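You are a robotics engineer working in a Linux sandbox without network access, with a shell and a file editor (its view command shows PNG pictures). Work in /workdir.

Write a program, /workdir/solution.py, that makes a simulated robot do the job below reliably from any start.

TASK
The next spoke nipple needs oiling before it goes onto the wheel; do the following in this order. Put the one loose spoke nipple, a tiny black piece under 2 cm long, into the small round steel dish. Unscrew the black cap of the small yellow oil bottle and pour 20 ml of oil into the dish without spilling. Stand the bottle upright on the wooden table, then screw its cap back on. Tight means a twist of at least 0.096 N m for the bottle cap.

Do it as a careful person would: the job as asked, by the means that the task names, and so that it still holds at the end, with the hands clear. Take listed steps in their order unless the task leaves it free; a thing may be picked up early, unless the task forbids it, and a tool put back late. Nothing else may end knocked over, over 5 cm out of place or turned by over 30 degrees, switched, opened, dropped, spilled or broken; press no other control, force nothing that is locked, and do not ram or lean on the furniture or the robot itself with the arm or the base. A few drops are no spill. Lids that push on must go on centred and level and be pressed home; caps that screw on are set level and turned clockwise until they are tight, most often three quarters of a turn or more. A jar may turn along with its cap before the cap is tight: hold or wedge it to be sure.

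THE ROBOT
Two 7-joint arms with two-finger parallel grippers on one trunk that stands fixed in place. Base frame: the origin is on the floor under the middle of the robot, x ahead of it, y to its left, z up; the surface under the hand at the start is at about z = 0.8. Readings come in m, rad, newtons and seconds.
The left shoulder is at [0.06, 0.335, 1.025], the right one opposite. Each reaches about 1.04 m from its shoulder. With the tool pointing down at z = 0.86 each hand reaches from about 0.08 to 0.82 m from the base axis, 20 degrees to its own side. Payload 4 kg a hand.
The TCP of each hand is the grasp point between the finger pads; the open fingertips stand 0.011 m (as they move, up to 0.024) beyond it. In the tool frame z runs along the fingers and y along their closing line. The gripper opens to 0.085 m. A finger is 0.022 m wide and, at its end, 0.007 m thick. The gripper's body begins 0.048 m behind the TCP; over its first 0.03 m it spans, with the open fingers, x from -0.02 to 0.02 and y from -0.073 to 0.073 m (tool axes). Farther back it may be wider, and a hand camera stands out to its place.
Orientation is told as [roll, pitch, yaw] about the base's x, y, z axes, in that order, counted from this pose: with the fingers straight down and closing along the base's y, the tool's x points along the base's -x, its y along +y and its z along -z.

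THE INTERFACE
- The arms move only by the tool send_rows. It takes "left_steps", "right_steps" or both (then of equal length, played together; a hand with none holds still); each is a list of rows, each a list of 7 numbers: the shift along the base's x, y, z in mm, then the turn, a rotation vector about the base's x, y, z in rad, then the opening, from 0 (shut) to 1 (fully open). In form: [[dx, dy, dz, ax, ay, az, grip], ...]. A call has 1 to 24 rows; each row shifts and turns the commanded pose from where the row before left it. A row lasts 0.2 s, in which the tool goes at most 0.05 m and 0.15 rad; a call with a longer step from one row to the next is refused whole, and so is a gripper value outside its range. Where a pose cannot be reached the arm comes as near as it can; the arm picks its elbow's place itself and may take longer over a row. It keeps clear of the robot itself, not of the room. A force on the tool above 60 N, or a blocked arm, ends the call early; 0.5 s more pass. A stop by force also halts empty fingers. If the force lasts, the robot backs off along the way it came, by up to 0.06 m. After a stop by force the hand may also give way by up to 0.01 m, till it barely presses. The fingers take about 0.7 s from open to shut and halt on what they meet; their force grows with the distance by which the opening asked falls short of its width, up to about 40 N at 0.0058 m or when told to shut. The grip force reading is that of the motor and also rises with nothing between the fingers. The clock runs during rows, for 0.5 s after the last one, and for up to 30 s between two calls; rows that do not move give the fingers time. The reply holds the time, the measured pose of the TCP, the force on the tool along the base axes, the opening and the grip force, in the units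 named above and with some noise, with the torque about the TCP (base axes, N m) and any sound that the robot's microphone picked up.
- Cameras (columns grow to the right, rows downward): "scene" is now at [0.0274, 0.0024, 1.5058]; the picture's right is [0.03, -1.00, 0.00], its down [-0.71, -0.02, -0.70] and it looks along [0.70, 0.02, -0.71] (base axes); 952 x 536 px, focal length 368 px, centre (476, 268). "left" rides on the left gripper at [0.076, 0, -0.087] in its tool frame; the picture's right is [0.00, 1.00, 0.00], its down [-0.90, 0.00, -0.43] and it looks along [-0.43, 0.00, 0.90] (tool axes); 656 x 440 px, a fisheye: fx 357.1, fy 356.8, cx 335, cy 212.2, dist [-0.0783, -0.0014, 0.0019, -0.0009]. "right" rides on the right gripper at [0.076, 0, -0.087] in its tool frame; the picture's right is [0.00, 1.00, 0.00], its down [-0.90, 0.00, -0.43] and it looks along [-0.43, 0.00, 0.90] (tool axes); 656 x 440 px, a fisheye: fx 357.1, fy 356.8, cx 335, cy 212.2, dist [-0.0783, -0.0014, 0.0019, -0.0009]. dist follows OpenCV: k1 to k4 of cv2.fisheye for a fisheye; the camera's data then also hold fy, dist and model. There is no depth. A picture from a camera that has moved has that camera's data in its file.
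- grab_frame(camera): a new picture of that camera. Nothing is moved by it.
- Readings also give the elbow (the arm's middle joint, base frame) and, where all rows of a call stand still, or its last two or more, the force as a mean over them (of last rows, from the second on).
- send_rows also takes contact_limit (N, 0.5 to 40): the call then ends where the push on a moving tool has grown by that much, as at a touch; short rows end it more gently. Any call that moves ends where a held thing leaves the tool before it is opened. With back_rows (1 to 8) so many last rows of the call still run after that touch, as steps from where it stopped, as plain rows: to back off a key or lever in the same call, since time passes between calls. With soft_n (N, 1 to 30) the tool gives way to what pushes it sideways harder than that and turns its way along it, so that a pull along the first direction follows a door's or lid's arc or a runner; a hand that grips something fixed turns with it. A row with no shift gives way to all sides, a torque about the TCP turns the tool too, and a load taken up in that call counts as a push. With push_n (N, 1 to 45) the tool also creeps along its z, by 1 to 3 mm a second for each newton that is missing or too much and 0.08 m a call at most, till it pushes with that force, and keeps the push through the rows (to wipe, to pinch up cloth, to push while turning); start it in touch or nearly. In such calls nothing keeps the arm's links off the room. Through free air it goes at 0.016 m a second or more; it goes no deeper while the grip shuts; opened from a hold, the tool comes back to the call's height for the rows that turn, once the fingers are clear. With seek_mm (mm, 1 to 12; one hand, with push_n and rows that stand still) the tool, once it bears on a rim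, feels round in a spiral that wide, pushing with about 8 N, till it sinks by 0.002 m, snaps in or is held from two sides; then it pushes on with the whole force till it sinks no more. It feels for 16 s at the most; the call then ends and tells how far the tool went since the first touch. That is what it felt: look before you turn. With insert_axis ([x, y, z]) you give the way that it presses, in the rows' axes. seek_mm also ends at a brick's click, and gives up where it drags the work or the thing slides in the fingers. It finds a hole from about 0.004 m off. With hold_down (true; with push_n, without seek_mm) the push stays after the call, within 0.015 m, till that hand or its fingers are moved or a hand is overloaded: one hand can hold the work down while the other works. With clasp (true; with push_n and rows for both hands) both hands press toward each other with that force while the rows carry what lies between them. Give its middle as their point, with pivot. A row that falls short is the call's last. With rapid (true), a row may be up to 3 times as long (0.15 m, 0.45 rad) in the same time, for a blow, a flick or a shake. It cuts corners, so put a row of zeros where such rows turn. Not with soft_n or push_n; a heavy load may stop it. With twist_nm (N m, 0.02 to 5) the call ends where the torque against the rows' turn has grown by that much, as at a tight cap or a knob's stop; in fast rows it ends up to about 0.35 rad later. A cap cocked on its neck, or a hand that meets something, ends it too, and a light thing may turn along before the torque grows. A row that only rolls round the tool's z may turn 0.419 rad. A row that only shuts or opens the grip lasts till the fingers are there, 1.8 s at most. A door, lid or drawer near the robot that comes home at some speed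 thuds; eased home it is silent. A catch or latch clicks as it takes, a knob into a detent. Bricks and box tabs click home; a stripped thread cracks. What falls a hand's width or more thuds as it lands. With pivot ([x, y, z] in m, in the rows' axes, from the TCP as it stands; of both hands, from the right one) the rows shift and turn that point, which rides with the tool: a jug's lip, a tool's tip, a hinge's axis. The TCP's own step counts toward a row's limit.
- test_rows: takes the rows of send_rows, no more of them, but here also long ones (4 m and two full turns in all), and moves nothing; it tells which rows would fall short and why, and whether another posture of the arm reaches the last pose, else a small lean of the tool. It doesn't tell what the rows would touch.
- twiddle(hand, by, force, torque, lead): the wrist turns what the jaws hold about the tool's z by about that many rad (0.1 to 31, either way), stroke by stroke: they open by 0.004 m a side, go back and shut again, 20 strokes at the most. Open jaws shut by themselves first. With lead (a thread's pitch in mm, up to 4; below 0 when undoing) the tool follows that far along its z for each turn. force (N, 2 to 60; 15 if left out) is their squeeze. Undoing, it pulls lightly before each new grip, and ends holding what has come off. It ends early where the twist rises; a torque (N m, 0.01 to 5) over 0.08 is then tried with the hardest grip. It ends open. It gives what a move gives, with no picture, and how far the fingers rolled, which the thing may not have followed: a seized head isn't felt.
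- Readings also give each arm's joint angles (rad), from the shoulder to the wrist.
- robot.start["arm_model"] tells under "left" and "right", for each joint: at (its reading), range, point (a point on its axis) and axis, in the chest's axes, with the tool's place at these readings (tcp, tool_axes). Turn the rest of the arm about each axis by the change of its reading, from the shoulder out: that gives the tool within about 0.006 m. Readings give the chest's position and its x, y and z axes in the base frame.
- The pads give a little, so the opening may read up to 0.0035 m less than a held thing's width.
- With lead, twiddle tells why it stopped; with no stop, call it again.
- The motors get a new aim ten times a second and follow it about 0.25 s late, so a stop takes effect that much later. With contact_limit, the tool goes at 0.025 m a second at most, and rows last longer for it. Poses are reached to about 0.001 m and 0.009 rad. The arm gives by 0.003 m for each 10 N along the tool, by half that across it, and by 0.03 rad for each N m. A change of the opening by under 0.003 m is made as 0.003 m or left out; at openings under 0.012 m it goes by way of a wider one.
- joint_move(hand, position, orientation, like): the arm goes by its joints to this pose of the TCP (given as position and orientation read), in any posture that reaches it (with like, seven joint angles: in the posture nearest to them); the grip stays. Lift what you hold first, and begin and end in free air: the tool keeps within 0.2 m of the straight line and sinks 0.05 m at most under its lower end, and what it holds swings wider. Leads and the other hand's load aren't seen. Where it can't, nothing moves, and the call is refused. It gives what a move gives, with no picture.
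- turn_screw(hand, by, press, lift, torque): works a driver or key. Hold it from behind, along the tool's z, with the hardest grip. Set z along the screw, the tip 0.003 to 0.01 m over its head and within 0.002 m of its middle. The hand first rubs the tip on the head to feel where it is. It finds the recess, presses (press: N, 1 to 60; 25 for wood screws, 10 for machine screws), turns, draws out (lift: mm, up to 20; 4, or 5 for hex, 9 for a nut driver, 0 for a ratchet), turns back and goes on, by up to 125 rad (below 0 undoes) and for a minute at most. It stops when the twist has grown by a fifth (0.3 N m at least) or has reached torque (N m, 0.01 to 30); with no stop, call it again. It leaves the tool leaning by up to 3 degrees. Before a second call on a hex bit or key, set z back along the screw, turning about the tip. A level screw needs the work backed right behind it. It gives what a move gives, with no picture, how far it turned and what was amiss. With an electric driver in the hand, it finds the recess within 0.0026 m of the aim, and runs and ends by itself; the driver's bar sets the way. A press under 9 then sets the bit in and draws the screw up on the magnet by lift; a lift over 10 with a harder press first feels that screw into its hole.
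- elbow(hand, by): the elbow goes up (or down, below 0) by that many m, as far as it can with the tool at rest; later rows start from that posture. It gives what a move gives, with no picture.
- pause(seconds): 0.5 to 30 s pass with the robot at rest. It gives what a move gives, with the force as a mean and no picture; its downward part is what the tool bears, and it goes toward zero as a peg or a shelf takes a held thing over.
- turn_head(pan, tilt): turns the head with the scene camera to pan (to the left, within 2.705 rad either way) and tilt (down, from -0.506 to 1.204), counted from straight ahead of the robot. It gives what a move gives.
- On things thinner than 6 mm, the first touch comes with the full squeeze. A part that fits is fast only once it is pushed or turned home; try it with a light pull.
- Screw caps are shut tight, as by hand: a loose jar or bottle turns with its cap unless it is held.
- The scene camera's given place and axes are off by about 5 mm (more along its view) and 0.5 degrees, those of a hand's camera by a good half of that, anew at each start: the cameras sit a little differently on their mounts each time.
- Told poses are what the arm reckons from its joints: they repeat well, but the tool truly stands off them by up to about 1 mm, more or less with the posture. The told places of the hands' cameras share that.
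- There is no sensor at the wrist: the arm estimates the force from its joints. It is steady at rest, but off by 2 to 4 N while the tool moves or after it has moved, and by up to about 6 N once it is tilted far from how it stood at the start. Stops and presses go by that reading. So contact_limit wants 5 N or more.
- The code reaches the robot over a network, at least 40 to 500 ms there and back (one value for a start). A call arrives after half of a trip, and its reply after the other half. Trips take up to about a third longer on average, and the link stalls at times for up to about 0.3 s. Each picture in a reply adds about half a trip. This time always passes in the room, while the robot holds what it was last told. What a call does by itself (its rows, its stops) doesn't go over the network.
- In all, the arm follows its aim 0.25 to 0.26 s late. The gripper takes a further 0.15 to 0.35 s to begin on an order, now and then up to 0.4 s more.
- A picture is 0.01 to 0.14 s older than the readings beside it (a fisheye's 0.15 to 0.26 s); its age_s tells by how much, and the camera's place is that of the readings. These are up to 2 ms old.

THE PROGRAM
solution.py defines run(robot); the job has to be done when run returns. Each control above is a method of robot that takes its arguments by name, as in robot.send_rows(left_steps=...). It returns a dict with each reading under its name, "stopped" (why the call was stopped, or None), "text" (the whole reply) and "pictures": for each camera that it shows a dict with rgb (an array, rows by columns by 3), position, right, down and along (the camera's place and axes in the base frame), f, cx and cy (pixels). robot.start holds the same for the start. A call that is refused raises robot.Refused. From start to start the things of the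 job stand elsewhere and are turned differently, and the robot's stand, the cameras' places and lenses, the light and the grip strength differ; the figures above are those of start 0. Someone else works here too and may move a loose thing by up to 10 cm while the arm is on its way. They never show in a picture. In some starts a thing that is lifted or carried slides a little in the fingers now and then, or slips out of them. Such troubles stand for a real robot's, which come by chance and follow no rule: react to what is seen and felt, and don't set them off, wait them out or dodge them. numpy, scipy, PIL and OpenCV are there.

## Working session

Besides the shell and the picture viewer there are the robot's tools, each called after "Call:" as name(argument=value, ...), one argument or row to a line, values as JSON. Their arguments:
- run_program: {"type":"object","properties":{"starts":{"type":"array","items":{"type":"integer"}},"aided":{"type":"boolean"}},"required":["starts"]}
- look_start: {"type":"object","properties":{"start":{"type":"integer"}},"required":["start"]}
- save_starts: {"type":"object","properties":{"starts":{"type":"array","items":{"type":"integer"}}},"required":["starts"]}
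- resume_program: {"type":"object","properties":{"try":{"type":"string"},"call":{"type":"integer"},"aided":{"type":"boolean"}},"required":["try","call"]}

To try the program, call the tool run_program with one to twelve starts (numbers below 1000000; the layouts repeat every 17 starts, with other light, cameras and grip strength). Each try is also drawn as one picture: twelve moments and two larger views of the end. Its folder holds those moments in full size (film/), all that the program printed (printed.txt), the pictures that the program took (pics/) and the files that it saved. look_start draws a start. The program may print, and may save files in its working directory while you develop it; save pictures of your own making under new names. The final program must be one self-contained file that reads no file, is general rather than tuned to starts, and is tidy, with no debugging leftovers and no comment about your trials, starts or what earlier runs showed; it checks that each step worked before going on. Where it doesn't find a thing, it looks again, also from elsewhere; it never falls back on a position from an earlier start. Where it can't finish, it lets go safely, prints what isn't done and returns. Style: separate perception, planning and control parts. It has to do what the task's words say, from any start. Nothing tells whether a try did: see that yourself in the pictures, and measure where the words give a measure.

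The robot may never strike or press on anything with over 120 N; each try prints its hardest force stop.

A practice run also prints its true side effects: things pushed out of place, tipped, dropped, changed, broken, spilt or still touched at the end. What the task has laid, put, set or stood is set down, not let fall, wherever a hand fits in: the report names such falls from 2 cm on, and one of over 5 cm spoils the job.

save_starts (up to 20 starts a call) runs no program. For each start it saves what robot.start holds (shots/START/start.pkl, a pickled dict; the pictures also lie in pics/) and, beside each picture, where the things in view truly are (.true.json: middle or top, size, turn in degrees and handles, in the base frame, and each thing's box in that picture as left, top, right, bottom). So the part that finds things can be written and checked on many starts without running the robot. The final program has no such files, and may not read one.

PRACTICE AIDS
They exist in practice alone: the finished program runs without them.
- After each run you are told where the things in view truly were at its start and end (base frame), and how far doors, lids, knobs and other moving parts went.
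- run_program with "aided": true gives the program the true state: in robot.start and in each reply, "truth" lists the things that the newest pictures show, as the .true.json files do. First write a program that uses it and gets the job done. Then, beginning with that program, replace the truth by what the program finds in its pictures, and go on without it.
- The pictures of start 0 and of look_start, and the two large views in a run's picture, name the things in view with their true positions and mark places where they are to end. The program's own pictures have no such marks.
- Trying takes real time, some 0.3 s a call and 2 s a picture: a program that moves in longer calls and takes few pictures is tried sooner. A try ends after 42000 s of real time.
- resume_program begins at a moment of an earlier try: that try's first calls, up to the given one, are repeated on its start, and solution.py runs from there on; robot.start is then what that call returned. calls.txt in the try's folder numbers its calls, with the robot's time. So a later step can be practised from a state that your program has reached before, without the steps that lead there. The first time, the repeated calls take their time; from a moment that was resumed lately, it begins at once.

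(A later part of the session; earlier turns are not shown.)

```bash
cd /workdir; python3 dev/chk.py 016 | cut -c5-330; echo; sed -n '/STEP put_nipple/,/STEP unscrew/p' runs/016_start56/log.txt | cut -c1-170 | sed 's/ tilt.*//' | head -24; echo;  sed -n '/STEP unscrew/,/STEP pour/p' runs/016_start58/log.txt | cut -c1-200
```

```text
start51 | cap z 25.5 25.3 | bot -40,15 -40,15 -39,15 -40,15 | sunk 0 10 | tw -7.0 4.7 0.0 | proud -0.0 | n 5 | reach 0
start52 | cap z 26.1 27.0 | bot -41,16 -39,14 -39,15 -40,15 | sunk 2 12 | tw -7.0 4.7 0.0 | proud -0.2 | n 5 | reach 0
start53 | cap z 24.9 24.8 | bot -50,13 -41,16 -40,16 -41,16 | sunk 10 | tw -7.0 4.7 0.0 | proud -0.2 | n 5 | reach 0
start54 | cap z 26.7 27.3 | bot -41,15 -40,15 -39,16 -41,16 | sunk 6 | tw -7.3 9.9 0.0 | proud -0.0 | n 5 | reach 0
start55 | cap z 26.6 26.9 | bot -42,16 -40,14 -40,15 | sunk 2 11 | tw -7.5 4.7 0.0 | proud -0.0 | n 5 | reach 0
start56 | cap z 25.9 26.6 | bot -42,16 -41,16 -41,16 -41,16 | sunk 4 | tw -7.2 10.1 0.0 | proud -0.1 | n 13 | reach 0 | SETBACK the nipple is nowhere to be seen
start57 | cap z 26.4 26.7 | bot -41,16 -40,16 -40,16 -42,17 | sunk 11 | tw -7.2 4.7 0.0 | proud -0.2 | n 5 | reach 0
start58 | bottle MOVED 49 | cap z 26.2 26.3 | bot -37,19 -42,17 -42,16 -43,13 -47,0 | sunk 11 | tw -7.0 4.7 0.0 | proud -0.6 | n 7 | reach 0 | SETBACK the left hand was stopped in row 5 (left hand): the held thing left the tool; the commanded pose is now the measured one | SETBACK the bottle is not between the fingers | SETB
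start59 | cap z 24.1 24.5 | bot -40,16 -38,17 -40,17 | sunk 1 11 | tw -7.5 4.7 0.0 | proud -0.2 | n 6 | reach 0
start60 | cap z 25.8 26.8 | bot -41,16 -43,16 -43,17 -42,16 | sunk 11 | tw -6.8 4.7 0.0 | proud -0.1 | n 5 | reach 0
start61 | cap z 22.7 23.3 | bot -41,16 -40,17 -43,18 | sunk 2 11 | tw -7.3 4.7 0.0 | proud -0.2 | n 5 | reach 0
start62 | cap z 31.6 32.7 | bot -41,15 -41,16 -40,15 -41,16 | sunk 0 10 | tw -7.2 4.6 0.0 | proud -0.3 | n 5 | reach 0

[  2   6.5] STEP put_nipple_in_dish
[  4  10.3] mount right [-0.8374  1.4236  2.7836 -0.0393  1.0374  1.2636] 1.0000
[  4  10.3] sight nipple <0.5583 -0.2213 0.8030 s0.15> <0.6918 -0.0726 0.8030 s0.13> T [0.557, -0.221, 0.803]
[  5  10.3] mount left [-1.1538  1.0693 -0.8266 -0.3062  0.3066  1.713 ] 0.7600
[  9  14.1] sight nipple <0.5583 -0.2207 0.8030 s0.16> <0.6921 -0.0716 0.8030 s0.13> T [0.557, -0.221, 0.803]
[ 14  20.2] sight nipple <0.5580 -0.2214 0.8030 s0.25> <0.6900 -0.0724 0.8030 s0.14> T [0.557, -0.221, 0.803]
[ 19  27.9] sight nipple <0.5569 -0.2212 0.8030 s0.28> <0.6911 -0.0723 0.8030 s0.13> T [0.557, -0.221, 0.803]
[ 24  34.3] sight nipple <0.5582 -0.2214 0.8030 s0.20> <0.6912 -0.3807 0.8030 s0.16> T [0.557, -0.221, 0.803]
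[ 29  41.2] sight nipple <0.5568 -0.2220 0.8030 s0.19> <0.6899 -0.0722 0.8030 s0.15> T [0.557, -0.221, 0.803]
[ 29  41.2] SETBACK the nipple is nowhere to be seen
[ 29  41.2] STEP put_nipple_in_dish
[ 31  42.8] sight nipple <0.6905 -0.0723 0.8030 s0.15> <0.5585 -0.2219 0.8030 s0.12> T [0.557, -0.221, 0.803]
[ 32  42.8] mount left [-1.1518  0.8703 -0.7754 -0.2921  0.2721  1.5242] 0.7800
[ 36  46.5] sight nipple <0.6920 -0.3811 0.8030 s0.18> <0.5577 -0.2210 0.8030 s0.12> T [0.557, -0.221, 0.803]
[ 41  52.4] sight nipple <0.5583 -0.2218 0.8030 s0.64> <0.6899 -0.0725 0.8030 s0.13> T [0.557, -0.221, 0.803]
[ 43  54.8] confirm nipple <0.5560 -0.2210 0.8030 s0.93> T [0.557, -0.221, 0.803]
[ 45  56.6] confirm nipple <0.5560 -0.2208 0.8030 s0.96> <0.6007 -0.2023 0.8030 s0.31> T [0.557, -0.221, 0.803]
[ 47  60.7] send_rows right [ 0.5554 -0.2208  0.8236] w 0.0243 q7 2.3700 stopped in row 6 (right hand): TOUCH
[ 52  67.8] sight dish <0.4058 -0.0720 0.8204 s0.80> <0.4672 -0.0006 0.8203 s0.13> T [0.407, -0.072, 0.811]
[ 54  69.9] follow dish <0.4058 -0.0720 0.8201 s0.77>
[ 56  73.8] send_rows right [ 0.4053 -0.0715  0.832 ] w 0.0064 q7 2.0160 stopped in row 5 (right hand): TOUCH
[ 61  79.7] sight dish <0.4057 -0.0723 0.8199 s0.70> <0.3917 -0.1430 0.8203 s0.01> T [0.407, -0.072, 0.811]
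[ 61  79.7] in dish <0.4081 -0.0718 0.8099 s0.62> <0.3771 -0.1042 0.8099 s0.33> <0.4063 -0.1072 0.8099 s0.19>
[ 61  79.7] STEP unscrew_cap

[ 24  35.7] STEP unscrew_cap
[ 28  43.3] sight bottle <0.5045 0.1840 0.7999 s0.77> T [0.504, 0.184, 0.846] tilt 0 z [0.8, 0.893]
[ 30  45.6] confirm bottle <0.5037 0.1846 0.7994 s0.56> T [0.504, 0.184, 0.846] tilt 0 z [0.8, 0.893]
[ 32  47.7] close on <0.5034 0.1837 0.7982 s0.94> T [0.504, 0.184, 0.846] tilt 0 z [0.8, 0.893]
[ 34  49.8] seated 0.0970
[ 34  49.8] spot [0.47 0.12 0.8 ]
[ 36  53.4] send_rows left [0.4727 0.1277 0.8803] w 0.0192 q7 2.8330 stopped in row 5 (left hand): the held thing left the tool; the commanded pose is now the measured one
[ 36  53.4] SETBACK the left hand was stopped in row 5 (left hand): the held thing left the tool; the commanded pose is now the measured one
[ 36  53.4] STEP unscrew_cap
[ 36  53.4] spot [0.4721 0.1227 0.8   ]
[ 38  54.3] held bottle [-37.4826   0.8082  18.6589] [ 0.9681  0.     -0.2507] 0.0800 T centre [-35.2   0.3  -7.5] tilt 3
[ 40  58.5] send_rows left [0.4731 0.1223 0.8773] w 0.0141 q7 2.8690 stopped in row 8 (left hand): TOUCH
[ 41  59.8] send_rows left [0.473  0.1224 0.8774] w 0.0141 q7 2.8710 stopped in row 3 (left hand): TOUCH
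[ 42  61.1] send_rows left [0.4727 0.1223 0.8774] w 0.0141 q7 2.8710 stopped in row 3 (left hand): TOUCH
[ 44  62.8] close on <0.4721 0.1227 0.8000 s0.00> T [0.475, 0.145, 0.846] tilt 0 z [0.8, 0.893]
[ 44  62.8] SETBACK the bottle is not between the fingers
[ 44  62.8] STEP unscrew_cap
[ 48  67.7] sight bottle <0.4753 0.1449 0.7999 s0.71> T [0.475, 0.145, 0.846] tilt 0 z [0.8, 0.893]
[ 50  70.1] confirm bottle <0.4746 0.1457 0.7995 s0.51> T [0.475, 0.145, 0.846] tilt 0 z [0.8, 0.893]
[ 52  72.2] close on <0.4738 0.1449 0.7981 s0.90> T [0.475, 0.145, 0.846] tilt 0 z [0.8, 0.893]
[ 54  74.9] spot [0.46 0.13 0.8 ]
[ 57  78.0] held bottle [-42.2187   0.232   17.2842] [ 0.9655  0.0033 -0.2603] 0.9600 T centre [ 4.4 -0.1  4. ] tilt 0
[ 59  81.9] send_rows left [0.4606 0.1358 0.8432] w 0.0363 q7 2.9130 stopped in row 6 (left hand): TOUCH
[ 61  83.4] close on <0.4593 0.1304 0.7981 s0.92> T [0.46, 0.131, 0.846] tilt 0 z [0.8, 0.893]
[ 66  91.2] neck <0.4591 0.1302 0.8000 s0.92> left says [0.4584 0.13   0.7983] T [0.459, 0.13, 0.847] tilt 0 z [0.8, 0.893]
[ 71 132.1] twiddle right [0.4605 0.1294 0.9152] w 0.0178 q7 2.7040 fingers rolled: -6.981 | strokes: 3 | stopped: it has come off its thread and is still held
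[ 74 135.8] STEP pour_oil
```

```bash
cd /workdir/dev; wc -l src/*; cat src/a_head.py src/b_see.py
```

```text
   92 src/a_head.py
  455 src/b_see.py
  160 src/c_plan.py
  157 src/d_ctl.py
  513 src/e_job.py
 1377 total
"""Oils a spoke nipple: nipple into the dish, cap off, 20 ml of oil in, bottle down, cap on.

The right hand takes the nipple and the cap, and its camera gauges the oil in the dish.
The left hand holds the bottle from the side and pours. Lengths are in m, angles in rad.
"""
from collections import namedtuple

import cv2
import numpy as np
from scipy import ndimage
from scipy.spatial.transform import Rotation

# ======================================================================================
# Sizes and geometry
# ======================================================================================

TABLE = 0.8
WORK_AREA = ((0.22, 0.82), (-0.52, 0.58))

DISH_RADIUS = 0.0415
DISH_RIM = TABLE + 0.0203
DISH_DEPTH = 0.014

BOTTLE_RADIUS = 0.019
NECK_RADIUS = 0.006
NECK_TOP = 0.0941
CAP_RADIUS = 0.0088
CAP_HEIGHT = 0.016
CAP_TOP = 0.0971

FINGER_REACH = 0.0241
FULL_OPENING = 0.085
SHOULDERS = {"left": np.array([0.06, 0.335, 1.025]), "right": np.array([0.06, -0.335, 1.025])}
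WRIST_TO_TCP = 0.31

UP = np.array([0.0, 0.0, 1.0])
TOOL_DOWN = np.diag([-1.0, 1.0, -1.0])

Pose = namedtuple("Pose", "place axes")


class Held(namedtuple("Held", "foot axis")):
    """Foot and axis of a round thing in the fingers, in the tool's axes."""

    @classmethod
    def standing(cls, foot, tool):
        return cls((foot - tool.place) @ tool.axes, UP @ tool.axes)

    def in_base(self, tool):
        return tool.place + tool.axes @ self.foot, tool.axes @ self.axis


class Setback(Exception):
    """Something did not go as planned; the step may be tried again."""


def turn(vector):
    return Rotation.from_rotvec(vector).as_matrix()


def turn_between(before, after):
    return Rotation.from_matrix(after @ before.T).as_rotvec()


def unit(vector):
    return vector / np.linalg.norm(vector, axis=-1, keepdims=True)


def at_height(place, z):
    return np.array([place[0], place[1], z])


def apart(one, other):
    """Distance as seen from above."""
    return np.linalg.norm(np.asarray(one)[..., :2] - np.asarray(other)[..., :2], axis=-1)


def apart_from_line(point, start, end):
    span = (end - start)[:2]
    share = np.clip((point - start)[:2] @ span / max(span @ span, 1e-12), 0, 1)
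    return apart(point, start + share * (end - start))


def circle(middle, radius, count=120):
    angles = np.linspace(0, 2 * np.pi, count, endpoint=False)
    return middle + radius * np.stack([np.cos(angles), np.sin(angles), 0 * angles], -1)


def around(place, reach):
    return tuple((value - reach, value + reach) for value in place[:2])


# ======================================================================================
# Perception: pictures, outlines and maps
# ======================================================================================

Sighting = namedtuple("Sighting", "place score heading", defaults=(0.0,))
Edge = namedtuple("Edge", "pixels normals image least")


def warmth(rgb):
    """High on wood and oil, about zero on steel."""
    return (rgb[..., 0] - rgb[..., 2]) / (rgb[..., 0] + rgb[..., 2] + 40)


def yellowness(rgb):
    return (rgb[..., :2].min(-1) - rgb[..., 2]) / (rgb[..., :2].mean(-1) + 25)


def sample(image, pixels):
    flat = np.asarray(pixels, np.float32).reshape(-1, 2)
    count = len(flat)
    flat = np.pad(flat, ((0, -count % 512), (0, 0))).reshape(-1, 512, 2)
    values = cv2.remap(image, flat, None, cv2.INTER_LINEAR, borderMode=cv2.BORDER_REPLICATE)
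    channels = image.shape[2:]
    return values.reshape(-1, *channels)[:count].reshape(*np.shape(pixels)[:-1], *channels)


class Camera:
    """Projection for one picture; `mount` corrects its told place and axes (shift, turn)."""

    def __init__(self, picture, mount=np.zeros(6)):
        axes = np.column_stack([picture["right"], picture["down"], picture["along"]])
        self.place = np.asarray(picture["position"], float) + axes @ mount[:3]
        self.axes = axes @ turn(mount[3:])
        self.focal = np.array([picture["f"], picture.get("fy", picture["f"])])
        self.centre = np.array([picture["cx"], picture["cy"]])
        self.size = np.array(picture["rgb"].shape[1::-1])
        self.fisheye = picture.get("model") == "fisheye"
        self.distortion = picture["dist"] if self.fisheye else ()

    def _bend(self, angle):
        return 1 + sum(k * angle ** (2 * i + 2) for i, k in enumerate(self.distortion))

    def project(self, points):
        local = (np.asarray(points, float) - self.place) @ self.axes
        if not self.fisheye:
            return self.centre + self.focal * local[..., :2] / np.maximum(local[..., 2:], 1e-6)
        radial = np.linalg.norm(local[..., :2], axis=-1, keepdims=True) + 1e-12
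        angle = np.minimum(np.arctan2(radial, local[..., 2:]), 1.5)
        return self.centre + self.focal * local[..., :2] * angle * self._bend(angle) / radial

    def rays(self, pixels):
        flat = (np.asarray(pixels, float) - self.centre) / self.focal
        if not self.fisheye:
            return unit(np.concatenate([flat, np.ones_like(flat[..., :1])], -1)) @ self.axes.T
        radial = np.linalg.norm(flat, axis=-1, keepdims=True) + 1e-12
        angle = radial
        for _ in range(8):
            angle = radial / self._bend(angle)
        return np.concatenate([flat * np.sin(angle) / radial, np.cos(angle)], -1) @ self.axes.T

    def on_plane(self, pixels, z):
        rays = self.rays(pixels)
        return self.place + rays * (z - self.place[2]) / np.minimum(rays[..., 2:], -1e-3)

    def shows(self, pixels):
        inside = ((pixels >= 2) & (pixels <= self.size - 3)).all(-1)
        if self.fisheye:
            inside &= np.linalg.norm(pixels - self.centre, axis=-1) < 0.93 * self.focal[0]
        return inside

    def edge(self, points, inward, image, least):
        """A stretch of outline; `image` falls from its points towards `inward`, `least` a pixel."""
        pixels = self.project(points)
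        normals = unit(np.gradient(pixels, axis=0)[:, ::-1] * [1, -1] + 1e-12)
        normals *= np.where(((pixels - self.project(inward)) * normals).sum(1) < 0, -1, 1)[:, None]
        return Edge(pixels, normals, image, np.where(self.shows(pixels), least, np.inf))


class View(Camera):
    """A picture, with the grey images in which the outlines of things stand out."""

    def __init__(self, picture, mount=np.zeros(6)):
        super().__init__(picture, mount)
        self.rgb = picture["rgb"].astype(np.float32)
        self.light = np.sqrt(self.rgb[..., :2].mean(-1))
        self.warm = 10 * warmth(self.rgb)
        self.pale = -10 * yellowness(self.rgb)


def find_edges(edge, reach):
    """Along each normal: where the image rises most steeply (in px), and whether enough."""
    offsets = np.arange(-reach - 1.5, reach + 1.6, 0.25)
    along = (edge.normals[:, ::-1] * [1, -1])[:, None]
    spots = edge.pixels[:, None] + offsets[:, None] * edge.normals[:, None]
    profile = sum(sample(edge.image, spots + k * along) for k in (-1, 0, 1)) / 3
    slope = 4 * ndimage.gaussian_filter1d(profile, 3.0, axis=1, order=1, mode="nearest")[:, 5:-5]
    best = np.clip(slope.argmax(1), 1, slope.shape[1] - 2)
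    low, peak, high = (slope[np.arange(len(best)), best + k] for k in (-1, 0, 1))
    fraction = np.clip(0.5 * (high - low) / np.maximum(2 * peak - low - high, 1e-9), -0.5, 0.5)
    return offsets[5:-5][best] + 0.25 * fraction, (peak >= low) & (peak >= high) & (peak > edge.least)


def best_slide(edges, reach):
    """The shift in the picture, up to `reach` px, that lays the whole outline on most contrast."""
    steps = np.linspace(-reach, reach, 2 * int(reach / 1.5) + 1)
    shifts = np.stack(np.meshgrid(steps, steps), -1).reshape(-1, 1, 2)
    contrast = 0.0
    for pixels, normals, image, least in edges:
        rise = sample(image, pixels + shifts + 2 * normals) - sample(image, pixels + shifts - 2 * normals)
        contrast = contrast + np.clip(rise / (6 * least), -0.5, 1).sum(1)
    return shifts[np.argmax(contrast), 0]


def fit_outline(outline, start, spread, slide=0, reaches=(5, 3, 2)):
    """Fits the parameters of `outline` (which gives a list of Edges) to its picture.

    `spread` is how far each is expected to lie from `start`. Returns the parameters and the
    share of the outline that lies on an edge of the picture.
    """
    start, spread = np.asarray(start, float), np.asarray(spread, float)
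    now = start
    for stage, reach in enumerate(((slide,) if slide else ()) + reaches):
        edges = outline(now)
        pixels = np.concatenate([edge.pixels for edge in edges])
        normals = np.concatenate([edge.normals for edge in edges])
        if slide and stage == 0:
            offsets, found = normals @ best_slide(edges, slide), np.ones(len(pixels), bool)
        else:
            offsets, found = map(np.concatenate, zip(*(find_edges(edge, reach) for edge in edges)))
        moved = [np.concatenate([edge.pixels for edge in outline(now + step)])
                 for step in np.diag(0.02 * spread)]
        slopes = ((np.array(moved) - pixels) * normals).sum(-1).T / 0.02
        change = np.zeros(len(now))
        for width in np.array([4, 3, 2, 1.5, 1, 1, 1]) * max(0.5, reach / 4):
            weight = found / (1 + ((offsets - slopes @ change) / width) ** 2) ** 2
            stiffness = slopes.T @ (slopes * weight[:, None]) + np.eye(len(now))
            change = np.linalg.solve(stiffness, slopes.T @ (weight * offsets) - (now - start) / spread)
        now = now + change * spread
    return now, float(np.mean(found & (np.abs(offsets - slopes @ change) < reach / 2)))


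class Map:
    """A picture laid flat on a level plane; rows run along x and columns along y."""

    def __init__(self, view, z, step, area=WORK_AREA):
        self.step = step
        x, y = (np.arange(low, high, step) for low, high in area)
        self.points = np.stack(np.broadcast_arrays(x[:, None], y, z), -1)
        pixels = view.project(self.points)
        self.seen = view.shows(pixels)
        rgb = sample(view.rgb, pixels)
        self.light = rgb[..., :2].mean(-1)
        self.warmth = warmth(rgb)
        self.wood = max(np.percentile(self.warmth[self.seen], 75), 0.05) if self.seen.any() else 1.0

    def ring(self, inner, outer):
        reach = int(outer / self.step)
        radius = np.hypot(*np.mgrid[-reach:reach + 1, -reach:reach + 1]) * self.step
        return (radius >= inner) & (radius <= outer)

    def mean(self, image, inner, outer):
        """The mean over a ring round each point; beyond the map the image counts as 1."""
        ring = self.ring(inner, outer).astype(np.float32)
        rest = 1 - image.astype(np.float32)
        return 1 - cv2.filter2D(rest, -1, ring / ring.sum(), borderType=cv2.BORDER_CONSTANT)

    def darkness(self, reach):
        """How much darker each point is than its surroundings, from 0 to 1."""
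        ground = cv2.medianBlur(self.light.astype(np.uint8), 2 * int(reach / self.step) + 1)
        return np.where(self.seen, 1 - (self.light + 5) / (ground + 5.0), 0)

    def not_wood(self, darkness):
        return (darkness > 0.2) | (self.warmth < 0.45 * self.wood) | ~self.seen


# ======================================================================================
# Perception: the hand cameras' mounts and the things of the job
# ======================================================================================

PAD_EDGES = (((0.010, 0.0445, 0.0093), (0.010, 0.0485, 0.0093), 8),
             ((0.007, 0.0427, 0.011), (-0.007, 0.0427, 0.011), 16),
             ((-0.011, 0.04285, 0.004), (-0.011, 0.04285, -0.02), 20),
             ((0.011, 0.0492, 0.007), (0.011, 0.0492, 0.002), 6))


def measure_mount(picture, tool):
    """How a hand camera sits on its mount, from where it sees the fully open finger pads."""
    light = np.sqrt(picture["rgb"].astype(np.float32).mean(-1))

    def outline(mount):
        camera = Camera(picture, mount)
        return [camera.edge(tool.place + (np.linspace(*line) * [1, side, 1]) @ tool.axes.T,
                            tool.place + tool.axes @ [0.004, side * 0.046, -0.005], light, 0.5)
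                for side in (-1, 1) for line in PAD_EDGES]

    fits = [fit_outline(outline, [0, 0, depth, 0, 0, 0], [0.003] * 3 + [0.004] * 3, slide=21)
            for depth in (0.0, -0.005, 0.005)]
    return max(fits, key=lambda fit: fit[1])


def dark_spots(view, z, area, length, width, lone):
    """Sightings of dark things of about this length and width at height z; if `lone`, with bare wood round them."""
    flat = Map(view, z, 0.001, area)
    darkness = flat.darkness(max(0.012, 2.5 * width))
    clutter = flat.mean(flat.not_wood(darkness) & lone, 0.7 * length + 0.005, 0.7 * length + 0.018)
    solid = ndimage.grey_opening(darkness, footprint=flat.ring(0, 0.3 * width))
    labels, _ = ndimage.label(solid > 0.25)
    sightings = []
    for label, box in enumerate(ndimage.find_objects(labels), 1):
        peak = solid[box][labels[box] == label].max()
        points = flat.points[box][(labels[box] == label) & (solid[box] > 0.55 * peak)]
        if len(points) < 12:
            continue
        spread, axes = np.linalg.eigh(np.cov(points[:, :2].T))
        misfit = (np.sqrt(12 * np.abs(spread)) - [width, length]) / [0.002 + 0.12 * width, 0.32 * length]
        lonely = np.exp(-clutter[tuple((side.start + side.stop) // 2 for side in box)] / 0.05)
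        score = np.exp(-misfit @ misfit / 2) * min(peak / 0.6, 1) ** 2 * (0.2 + 0.8 * lonely)
        sightings.append(Sighting(points.mean(0), score, np.arctan2(axes[1, 1], axes[0, 1])))
    return sorted((s for s in sightings if s.score > 0.05), key=lambda s: -s.score)


def see_nipple(view, area=WORK_AREA, lone=True):
    return dark_spots(view, TABLE + 0.003, area, length=0.0165, width=0.005, lone=lone)


def shows_nipple_in_dish(view, rim):
    spots = dark_spots(view, rim[2] - 0.01, around(rim, 0.06), length=0.0165, width=0.005, lone=False)
    dbg("in dish", spots[:3]) #DBG
    return any(apart(spot.place, rim) < 0.032 and spot.score > 0.2 for spot in spots)


def fit_dish(view, guess, slide=0):
    """The middle of the dish's rim, from its outline against the wood."""
    def outline(middle):
        return [view.edge(circle(middle, DISH_RADIUS), middle, view.warm, 0.12)]

    guess = at_height(guess, DISH_RIM)
    reach = np.clip(0.002 * view.focal[0] / np.linalg.norm(view.place - guess), 2, 5)
    middle, share = fit_outline(outline, guess, [0.006, 0.006, 0.0003], slide, (reach + 3, reach + 1, reach))
    return Sighting(middle, share)


def see_dish(view, area=WORK_AREA):
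    flat = Map(view, DISH_RIM - 0.003, 0.002, area)
    other = np.where(flat.seen, np.clip(2 * np.abs(flat.warmth / flat.wood - 1) - 0.4, 0, 1), 0.5)
    response = flat.mean(other, 0, 0.038) - flat.mean(other, 0.050, 0.062)
    sightings = []
    for _ in range(3):
        peak = np.unravel_index(response.argmax(), response.shape)
        if response[peak] < 0.2:
            break
        fit = fit_dish(view, flat.points[peak], slide=6)
        wall = sample(view.rgb, view.project(circle(fit.place - 0.003 * UP, DISH_RADIUS - 0.005)))
        floor = sample(view.rgb, view.project(circle(fit.place - DISH_DEPTH * UP, 0.018)))
        grey = abs(np.median(warmth(wall)) - 0.2 * flat.wood) < 0.13
        if grey and np.median(floor[:, :2]) > 0.3 * np.median(flat.light[flat.seen]):
            sightings.append(Sighting(fit.place, fit.score * min(response[peak] / 0.4, 1)))
        response[apart(flat.points, flat.points[peak]) < 0.05] = 0
    return sorted(sightings, key=lambda s: -s.score)


class Round:
    """Points on a body of revolution; angles count from the side that faces the camera."""

    def __init__(self, camera, foot, axis):
        self.foot, self.axis = foot, axis
        self.height = (camera.place - foot) @ axis
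        outward = camera.place - foot - self.height * axis
        self.distance = np.linalg.norm(outward)
        self.front = outward / self.distance
        self.side = np.cross(axis, self.front)

    def at(self, radius, height, angle):
        radius, height, angle = (np.asarray(value, float)[..., None]
                                 for value in np.broadcast_arrays(radius, height, angle))
        return self.foot + height * self.axis + radius * (np.cos(angle) * self.front + np.sin(angle) * self.side)

    def flank(self, lower, upper, count, side):
        """The silhouette of the cone between two (radius, height) pairs."""
        radius, height = np.linspace(lower, upper, count).T
        taper = (lower[0] - upper[0]) / (upper[1] - lower[1])
        cosine = (radius - taper * (self.height - height)) / self.distance
        return self.at(radius, height, side * np.arccos(np.clip(cosine, -0.95, 0.95)))


def bottle_outline(view, foot, axis, capped, elevation, cap_top=CAP_TOP):
    """Label, shoulder, collar and cap or neck, as far as they show from this elevation."""
    body, arc = Round(view, foot, axis), np.linspace(-1, 1, 24)
    collar = arc * (1.2 if elevation > 0.3 else 0.6)
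    radius, top, image, least = ((CAP_RADIUS, cap_top, view.light, 0.5) if capped
                                 else (NECK_RADIUS, NECK_TOP, view.pale, 0.25))
    edges = [view.edge(body.at(BOTTLE_RADIUS, 0.0557, 1.1 * arc), body.at(0, 0.07, 1.1 * arc), view.pale, 0.4),
             view.edge(body.at(0.0087, 0.0766, collar), body.at(0.0077, 0.0776, collar), view.light, 0.5)]
    if elevation < 0.9:
        edges.append(view.edge(body.at(BOTTLE_RADIUS, 0.0103, 0.8 * arc),
                               body.at(BOTTLE_RADIUS, 0.007, 0.8 * arc), view.pale, 0.4))
    if elevation > 0.2:
        edges.append(view.edge(body.at(radius - 0.0003, top, np.pi + 1.1 * arc), body.at(0, 0.088, 0), image, least))
    for side in (-1, 1):
        edges.append(view.edge(body.flank((BOTTLE_RADIUS, 0.056), (BOTTLE_RADIUS, 0.059), 5, side),
                               body.at(0, 0.058, 0), view.pale, 0.25))
        edges.append(view.edge(body.flank((radius, 0.084), (radius, top - 0.003), 10, side),
                               body.at(0, 0.088, 0), image, least))
        if elevation < 0.75:
            edges.append(view.edge(body.flank((0.0153, 0.063), (0.0071, 0.072), 10, side),
                                   body.at(0, 0.063, 0), view.pale, 0.25))
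    return edges


def elevation_over(view, foot, axis):
    return np.arcsin(unit(view.place - foot - 0.06 * axis) @ axis)


def fit_standing_bottle(view, guess, capped, doubt=0.003):
    """The foot of the bottle that stands within `doubt` of the guess."""
    guess = at_height(guess, TABLE)
    elevation = elevation_over(view, guess, UP)
    slide = min(doubt * view.focal[0] / np.linalg.norm(view.place - guess - 0.07 * UP), 24)
    foot, share = fit_outline(lambda foot: bottle_outline(view, foot, UP, capped, elevation),
                              guess, [0.008, 0.008, 0.0004], max(slide, 3))
    return Sighting(foot, share)


def measure_cap_top(view, foot):
    """How high the cap's top is over the foot of the standing bottle."""
    elevation = elevation_over(view, foot, UP)
    fits = [fit_outline(lambda p: bottle_outline(view, p[:3], UP, True, elevation, p[3]),
                        [*foot, CAP_TOP + lift], [0.003, 0.003, 0.0004, 0.003])
            for lift in (0.0, 0.002, 0.004, 0.007, 0.010)]
    return max(fits, key=lambda fit: fit[1])[0][3]


def fit_held_bottle(view, tool, held, capped):
    """Follows the bottle, which may have slid or swung between the pads; also gives the fit's score."""
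    elevation = elevation_over(view, *held.in_base(tool))
    middle = held.foot + 0.042 * held.axis

    def changed(change):
        axis = turn([0, *change[3:]]) @ held.axis
        return Held(middle + change[:3] - 0.042 * axis, axis)

    fits = [fit_outline(lambda change: bottle_outline(view, *changed(change).in_base(tool), capped, elevation),
                        [0, 0, 0, swing, 0], [0.004, 0.001, 0.004, 0.1, 0.02], slide=24)
            for swing in (0.0, -0.15, 0.15)]
    change, share = max(fits, key=lambda fit: fit[1] - 0.2 * abs(fit[0][3]))
    return changed(change), share


def fit_held_cap(view, tool, held):
    """Follows the cap, which may have slid between the pads, by its two ends against the wood."""
    def outline(shift):
        cap, arc = Round(view, *Held(held.foot + shift, held.axis).in_base(tool)), np.linspace(-0.9, 0.9, 20)
        return [view.edge(cap.at(CAP_RADIUS - 0.0003, height, side + arc), cap.at(0, 0.008, 0), view.light, 0.4)
                for height, side in ((0, 0), (CAP_HEIGHT, np.pi))]

    shift, share = fit_outline(outline, np.zeros(3), [0.0007, 0.0002, 0.0015], slide=12)
    return Held(held.foot + shift, held.axis), share


def yellow_patches(view, z, area):
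    """Where patches as large as the bottle's shoulder, and yellower than the wood, lie at height z."""
    yellow = ndimage.gaussian_filter(-0.1 * view.pale, 1.0)
    wood = np.percentile(yellow, 75)
    places = []
    for excess in (0.2, 0.13, 0.07):
        labels, _ = ndimage.label((yellow > wood + excess) & (view.light > 7))
        for label, box in enumerate(ndimage.find_objects(labels), 1):
            pixels = np.argwhere(labels[box] == label)[:, ::-1] + [box[1].start, box[0].start]
            place = view.on_plane(pixels.mean(0), z)
            size = len(pixels) * (np.linalg.norm(place - view.place) / view.focal[0]) ** 2
            inside = all(low < value < high for value, (low, high) in zip(place, area))
            if inside and 1.5e-4 < size < 2e-3 and all(apart(place, known) > 0.006 for known in places):
                places.append(place)
    return places[:10]


def see_bottle(view, area=WORK_AREA, capped=True):
    sightings = []
    fits = [fit_standing_bottle(view, place, capped, doubt=0.012) for place in yellow_patches(view, TABLE + 0.063, area)]
    for fit in sorted(fits, key=lambda s: -s.score):
        if fit.score > 0.25 and all(apart(fit.place, known.place) > 0.04 for known in sightings):
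            sightings.append(fit)
    return sightings


def agree(sightings):
    """Merges sightings of the same place from several pictures, the best supported first."""
    merged = []
    for sighting in sorted(sightings, key=lambda s: -s.score):
        near = [i for i, known in enumerate(merged) if apart(known.place, sighting.place) < 0.025]
        if near:
            merged[near[0]] = merged[near[0]]._replace(score=merged[near[0]].score + sighting.score)
        else:
            merged.append(sighting)
    return sorted(merged, key=lambda s: -s.score)


def bare_wood(view):
    """Places on the table, 1 cm apart, with nothing but wood around them."""
    flat = Map(view, TABLE, 0.002)
    free = flat.mean(flat.not_wood(flat.darkness(0.015)), 0, 0.04) < 0.01
    return flat.points[::5, ::5][free[::5, ::5]]


# ======================================================================================
# Perception: the oil in the dish
# ======================================================================================

class Gauge:
    """Reads the oil in the dish (ml) by comparing pictures with one of the dry dish from the same side."""

    DEPTHS = np.arange(0.002, 0.0115, 0.0001)
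    WALL = np.array([circle(-depth * UP, 0.0395 - 0.75 * depth, 180) for depth in DEPTHS])
    FLOOR = np.concatenate([circle(-DISH_DEPTH * UP, 0.026 * np.sqrt(share), 60)
                            for share in np.linspace(0.03, 1, 16)])
    BY_YELLOW = ((0.3, 0.6, 0.87, 1.5), (3.0, 12.2, 20.0, 38.0))
    BY_DEPTH = ((0.002, 0.0055, 0.0105), (36.0, 20.0, 0.0))

    def __init__(self, view, rim):
        self.dry_wall = self.brightness(view, rim + self.WALL)
        self.dry_floor = self.brightness(view, rim + self.FLOOR)

    @staticmethod
    def brightness(view, points):
        return np.log(sample(view.rgb, view.project(points)) + 4)

    @staticmethod
    def clear(view, points, balls):
        """Which points are in the picture and not behind one of the (middle, radius) balls."""
        clear = view.shows(view.project(points))
        for middle, radius in balls:
            clear &= np.linalg.norm(np.cross(unit(points - view.place), middle - view.place), axis=-1) > radius
        return clear

    def by_colour(self, view, rim, balls):
        """From how much blue the oil takes out of the floor's colour; it reads low while oil runs in."""
        loss = (self.dry_floor - self.brightness(view, rim + self.FLOOR))[self.clear(view, rim + self.FLOOR, balls)]
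        yellow = loss[:, 2] - loss[:, 1]
        self.info = (np.mean(yellow > 0.15), np.median(yellow)) #DBG
        if np.median(yellow) < self.BY_YELLOW[0][0]:
            return self.BY_YELLOW[1][0] * np.mean(yellow > 0.15)
        return np.interp(np.median(yellow), *self.BY_YELLOW)

    def by_level(self, view, rim, balls):
        """From how far under the rim the wall turns dark; it reads true only when the oil is at rest."""
        loss = (self.dry_wall - self.brightness(view, rim + self.WALL))[..., ::2].sum(-1)
        darkening = ndimage.gaussian_filter(loss, (4, 2), order=(1, 0), mode=("nearest", "wrap"))
        top, bottom = view.project(rim + self.WALL[[0, -1]])
        spans = np.linalg.norm(top - bottom, axis=-1)
        usable = self.clear(view, rim + self.WALL[::15], balls).all(0) & (spans > 0.45 * spans.max())
        depth = self.DEPTHS[np.median(darkening[:, usable], axis=1).argmax()]
        self.info += (depth * 1000, usable.sum()) #DBG
        return np.interp(depth, *self.BY_DEPTH)
```

```bash
cd /workdir/dev; cat src/c_plan.py src/d_ctl.py
```

```text
# ======================================================================================
# Planning
# ======================================================================================

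SIDE_LEAN = np.radians(75)
SIDE_GRIP_HEIGHT = TABLE + 0.042
LOW_HEIGHT = TABLE + 0.07
CLEAR_HEIGHT = TABLE + 0.16
STAND_BY_HEIGHT = TABLE + 0.18
PARKED = {"left": np.array([0.42, 0.42, 1.08]), "right": np.array([0.42, -0.33, 1.08])}
PARKED_JOINTS = {"left": [-0.2, 0.2, 0.0, 1.55, 0.0, 1.4, 2.55], "right": [0.0, 0.2, 0.0, 1.55, 0.0, 1.4, 2.6]}
LOOKOUTS = {"left": ((0.45, 0.30), (0.40, 0.10), (0.60, 0.20), (0.36, 0.42)),
            "right": ((0.45, -0.20), (0.40, 0.0), (0.60, -0.10), (0.42, -0.36))}


def facing(yaw, lean=0.0):
    """Tool axes: fingers down, turned by `yaw`, then leaning towards the camera's side."""
    return turn(yaw * UP) @ turn([0, lean, 0]) @ TOOL_DOWN


def wrist_reach(hand, pose):
    return np.linalg.norm(pose.place - WRIST_TO_TCP * pose.axes[:, 2] - SHOULDERS[hand])


def greatest_yaw(place):
    """How far to the left the right wrist can turn over this place."""
    outward = place - SHOULDERS["right"]
    return np.arctan2(outward[1], outward[0]) + 0.05


def from_above(place, yaw=0.0, hand="right"):
    """Fingers down at a place, leaning outward only as far as the arm's length demands."""
    yaw = min(yaw, greatest_yaw(place)) if hand == "right" else yaw + 0.6
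    hinge = np.cross(unit(at_height(place - SHOULDERS[hand], 0)), UP)
    for lean in np.arange(0, 0.8, 0.04):
        pose = Pose(place, turn(lean * hinge) @ facing(yaw))
        if wrist_reach(hand, pose) < 0.70:
            break
    return pose


def parked(hand):
    return Pose(PARKED[hand], facing(0.8 if hand == "left" else -0.5))


def tips_at(place, yaw=0.0):
    """The pose from above that puts the nearly shut fingertips of the right hand at a place."""
    axes = from_above(place + FINGER_REACH * UP, yaw).axes
    return Pose(place - FINGER_REACH * axes[:, 2], axes)


def raised(pose, by):
    return Pose(pose.place + by * UP, pose.axes)


def pinch_yaw(thing, dish):
    """A yaw at which the fingers close across a lying thing and miss the dish."""
    limit = greatest_yaw(thing.place)
    yaws = [limit - (limit - thing.heading - slant) % np.pi for slant in (0, 0.4, -0.4, 0.8, -0.8, np.pi / 2)]

    def room(yaw):
        tips = [thing.place + facing(yaw) @ [x, y, 0] for x in (-0.011, 0.011) for y in (-0.022, 0.022)]
        return min(apart(tips, dish).min() - DISH_RADIUS, 0.003)

    return max(yaws, key=room)


def from_the_side(foot, yaw, back=0.0, up=0.0):
    """The left hand round the bottle that stands at `foot`, or `back` from there along its fingers."""
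    axes = facing(yaw, SIDE_LEAN)
    return Pose(at_height(foot, SIDE_GRIP_HEIGHT + up) - (0.004 + back) * axes[:, 2], axes)


def side_yaw(foot, dish=None):
    """The yaw from which the left hand gets at a place with most ease, and how awkward it is."""
    def awkwardness(yaw):
        behind = from_the_side(foot, yaw, back=0.08)
        near, far = wrist_reach("left", from_the_side(foot, yaw)), wrist_reach("left", behind)
        cost = (yaw - np.pi / 2) ** 2 + (max(0.36 - near, 0) / 0.06) ** 2 + (max(far - 0.66, 0) / 0.04) ** 2
        if dish is not None:
            cost += (max(0.10 - apart_from_line(dish, foot, from_the_side(foot, yaw, back=0.17).place), 0) / 0.06) ** 2
        return cost

    yaw = min(np.radians(np.arange(45, 151, 5)), key=awkwardness)
    return yaw, awkwardness(yaw)


def work_spot(bottle, dish, free, keep_off):
    """Where both hands can work on the bottle: where it stands, else on bare wood near the dish."""
    def suits(place, margin):
        return ((apart(place, SHOULDERS["right"]) < 0.63 - margin)
                & np.all([apart(place, thing) > 0.10 + 2 * margin for thing in keep_off], axis=0))

    if suits(bottle, 0.0):
        return bottle
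    free = free[suits(free, 0.015)]
    if not len(free):
        raise Setback("there is no free place for the bottle")
    way = apart(free, bottle) + 0.5 * apart(free, dish)
    nearest = np.argsort(way)[:300:4]
    return free[min(nearest, key=lambda i: way[i] + 0.2 * side_yaw(free[i], dish)[1])]


def upright(held, axes, foot):
    """The pose near `axes` in which a held thing stands level with its foot at a place."""
    axes = turn(np.cross(axes @ held.axis, UP)) @ axes
    axes = turn(np.cross(axes @ held.axis, UP)) @ axes
    return Pose(foot - axes @ held.foot, axes)


def past_the_dish(start, end, dish):
    """Places to go through from start to end, so that nothing is carried over the dish."""
    if apart_from_line(dish, start, end) > 0.07 or min(apart(start, dish), apart(end, dish)) < 0.08:
        return [end]
    aside = unit(np.cross(at_height(end - start, 0), UP))
    ways = [at_height(dish + side * 0.09 * aside, end[2]) for side in (-1, 1)]
    return [max(ways, key=lambda way: -abs(way[0] - 0.47)), end]


class Pouring:
    """Poses of the left hand that tip the bottle about its lip, with the lip over the dish."""

    LIP_HEIGHT = TABLE + 0.058
    FINGERS = np.array([[x, y, z] for x in (-0.011, 0.011) for y in (-0.034, 0.034) for z in (-0.02, 0.022)])

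    def __init__(self, dish):
        self.dish = dish
        self.yaw = side_yaw(dish + [-0.04, 0, 0])[0]
        self.axes = turn((self.yaw - np.pi / 2) * UP)
        self.lookout = from_above(at_height(dish, TABLE + 0.075) + self.axes @ [0.046, -0.10, 0], self.yaw - np.pi / 2)

    def beside(self, held):
        """The bottle upright, next to the dish and out of the view into it."""
        foot = at_height(self.dish, DISH_RIM + 0.02) + self.axes @ [-0.03, 0.05, 0]
        return upright(held, facing(self.yaw, SIDE_LEAN), foot)

    def pose(self, held, roll):
        axes = facing(self.yaw, SIDE_LEAN) @ turn([0, 0, -roll])
        foot, axis = axes @ held.foot, axes @ held.axis
        lip = foot + NECK_TOP * axis - NECK_RADIUS * np.sin(roll) * np.cross(axis, unit(np.cross(UP, axis) + 1e-9))
        belly = min(foot[2], foot[2] + 0.059 * axis[2]) - BOTTLE_RADIUS * np.linalg.norm(axis[:2])
        lowest = min(belly, (self.FINGERS @ axes.T)[:, 2].min())
        height = max(self.LIP_HEIGHT, DISH_RIM + 0.009 + lip[2] - lowest)
        return Pose(at_height(self.dish, height) + self.axes @ [-0.006, 0, 0] - lip, axes)


def further_roll(roll, missing):
    """How much further to tip for the missing ml; a degree gives less once the bottle's foot runs dry."""
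    ml_a_degree = np.interp(np.degrees(roll), (99, 105, 115), (2.4, 1.3, 0.7))
    return np.radians(np.clip(missing / ml_a_degree, 0.4, 3.0))


def bottle_and_fingers(tool, held):
    """Balls (middle, radius) that enclose the held bottle and the fingers round it."""
    foot, axis = held.in_base(tool)
    sections = ((0.015, 0.025), (0.035, 0.023), (0.055, 0.022), (0.068, 0.014), (0.077, 0.011), (0.089, 0.010))
    return ([(foot + height * axis, radius) for height, radius in sections]
            + [(tool.place + tool.axes @ [0, y, z], 0.018) for y in (-0.027, 0.027) for z in (0.012, -0.01, -0.03)])


# ======================================================================================
# Control
# ======================================================================================

ROW_TIME = 0.2
ROWS_A_CALL = 24
WRIST_AT_EASE = 1.5


def eased_rows(shift, twist, speed, rate):
    """Steps (mm, rad) that add up to a move and begin and end gently."""
    rows = max(np.linalg.norm(shift) / speed, np.linalg.norm(twist) / rate) / ROW_TIME
    count = 1
    while True:
        weights = np.minimum(np.minimum(np.arange(count) + 1, count - np.arange(count)) / 3, 1)
        if weights.sum() >= rows:
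            return np.outer(weights / weights.sum(), [*(1000 * shift), *twist])
        count += 1


class Rig:
    """The robot and its newest readings."""

    def __init__(self, robot):
        self.robot = robot
        self.readings = dict(robot.start)

    def call(self, control, **arguments):
        try:
            reply = getattr(self.robot, control)(**arguments)
        except self.robot.Refused as refusal:
            raise Setback(f"{control} was refused: {refusal}") from refusal
        self.readings.update(reply)
        dbg_call(self, control, arguments, reply) #DBG
        return reply

    def picture(self, camera):
        return self.call("grab_frame", camera=camera)["pictures"][camera]


class Hand:
    """One arm with its gripper and its camera."""

    def __init__(self, rig, name):
        self.rig, self.name = rig, name
        self.opening = 1.0
        self.mount, self.mount_score = np.zeros(6), 0.0
        self.newest_view = None

    def reading(self, what):
        return self.rig.readings[f"{self.name}_{what}"]

    @property
    def pose(self):
        axes = Rotation.from_euler("xyz", self.reading("orientation")).as_matrix() @ TOOL_DOWN
        return Pose(np.array(self.reading("position")), axes)

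    @property
    def holding(self):
        return self.opening == 0 and self.reading("grip_width") > 0.0025

    def view(self, picture):
        """A picture of this hand's camera; with the fingers open it also refines the camera's mount."""
        if self.mount_score < 0.95 and self.reading("grip_width") > FULL_OPENING - 0.0005:
            mount, score = measure_mount(picture, self.pose)
            if score > self.mount_score:
                self.mount, self.mount_score = mount, score
                dbg("mount", self.name, mount * 1000, score) #DBG
        self.newest_view = View(picture, self.mount)
        return self.newest_view

    def look(self):
        return self.view(self.rig.picture(self.name))

    def send(self, steps, **options):
        rows = [[*map(float, step), self.opening] for step in steps]
        return self.rig.call("send_rows", **{f"{self.name}_steps": rows}, **options)

    def twist_to(self, before, after):
        """The turn between two orientations, the long way round where the wrist's stop is in the short one."""
        twist = turn_between(before, after)
        roll = twist @ before[:, 2] * (1 if self.name == "left" else -1)
        if abs(roll) > 1.8 and abs(self.reading("joint angles")[6] + roll - WRIST_AT_EASE) > np.pi:
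            return twist - 2 * np.pi * unit(twist)
        return twist

    def play(self, steps, goal, tolerance):
        for first in range(0, len(steps), ROWS_A_CALL):
            stopped = self.send(steps[first:first + ROWS_A_CALL])["stopped"]
            if stopped:
                raise Setback(f"the {self.name} hand was {stopped}")
        if np.linalg.norm(self.pose.place - goal.place) > tolerance:
            raise Setback(f"the {self.name} hand fell short of its place")

    def move(self, *poses, speed=0.2, rate=0.7, opening=None):
        """Goes through the poses in straight lines."""
        self.opening = self.opening if opening is None else opening
        steps = [eased_rows(after.place - before.place, self.twist_to(before.axes, after.axes), speed, rate)
                 for before, after in zip((self.pose, *poses), poses)]
        self.play(np.concatenate(steps), poses[-1], 0.03)

    def follow(self, poses):
        """Goes through poses that lie close together, one in each row."""
        self.play([[*(1000 * (after.place - before.place)), *turn_between(before.axes, after.axes)]
                   for before, after in zip((self.pose, *poses), poses)], poses[-1], 0.008)

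    def settle(self, pose):
        """Goes to a pose nearby and takes out what is left of the error."""
        for _ in range(3):
            self.move(pose, speed=0.06, rate=0.4)
            if np.linalg.norm(self.pose.place - pose.place) < 0.0006:
                return

    def rise(self, height=CLEAR_HEIGHT, **options):
        """Goes straight up to a height, unless it is there already."""
        if self.pose.place[2] < height - 0.005:
            self.move(raised(self.pose, height - self.pose.place[2]), **options)

    def take_posture(self, pose, joint_angles):
        """Goes to a pose high in the air, with the joints near these angles."""
        orientation = Rotation.from_matrix(pose.axes @ TOOL_DOWN).as_euler("xyz")
        self.rig.call("joint_move", hand=self.name, position=pose.place.tolist(),
                      orientation=orientation.tolist(), like=joint_angles)
        dbg("posture", self.name, np.round(self.reading("joint angles"), 2), self.pose.place) #DBG

    def unwind(self):
        """Rolls the wrist back to where it has room to turn both ways."""
        roll = (WRIST_AT_EASE - self.reading("joint angles")[6]) * (1 if self.name == "left" else -1)
        if abs(roll) > 1.0:
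            self.play(eased_rows(np.zeros(3), roll * self.pose.axes[:, 2], 1.0, 1.5), self.pose, 0.01)

    def feel_down(self, lowest, expected):
        """Lowers the TCP till it touches, at about the expected height or under it; tells whether it did."""
        for _ in range(3):
            way = self.pose.place[2] - lowest
            count = int(np.clip(way / 0.002, 1, ROWS_A_CALL))
            if not self.send([[0, 0, -1000 * way / count, 0, 0, 0]] * count, contact_limit=5.5)["stopped"]:
                return False
            if self.pose.place[2] < expected + 0.003:
                break
        return True

    def grip(self, opening):
        """Opens or shuts the fingers and gives their width."""
        self.opening = opening
        self.send([[0] * 6])
        return self.reading("grip_width")

    def twiddle(self, by, **options):
        """Turns what lies between the fingers; gives how far they rolled and why they stopped."""
        text = self.rig.call("twiddle", hand=self.name, by=by, **options)["text"]
        told = dict(line.split(": ", 1) for line in text.splitlines() if ": " in line)
        why = told.get("stopped", "")
        self.opening = 0.0 if "still held" in why else min(self.reading("grip_width") / FULL_OPENING, 1.0)
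        return float(told.get("fingers rolled", 0)), why
```

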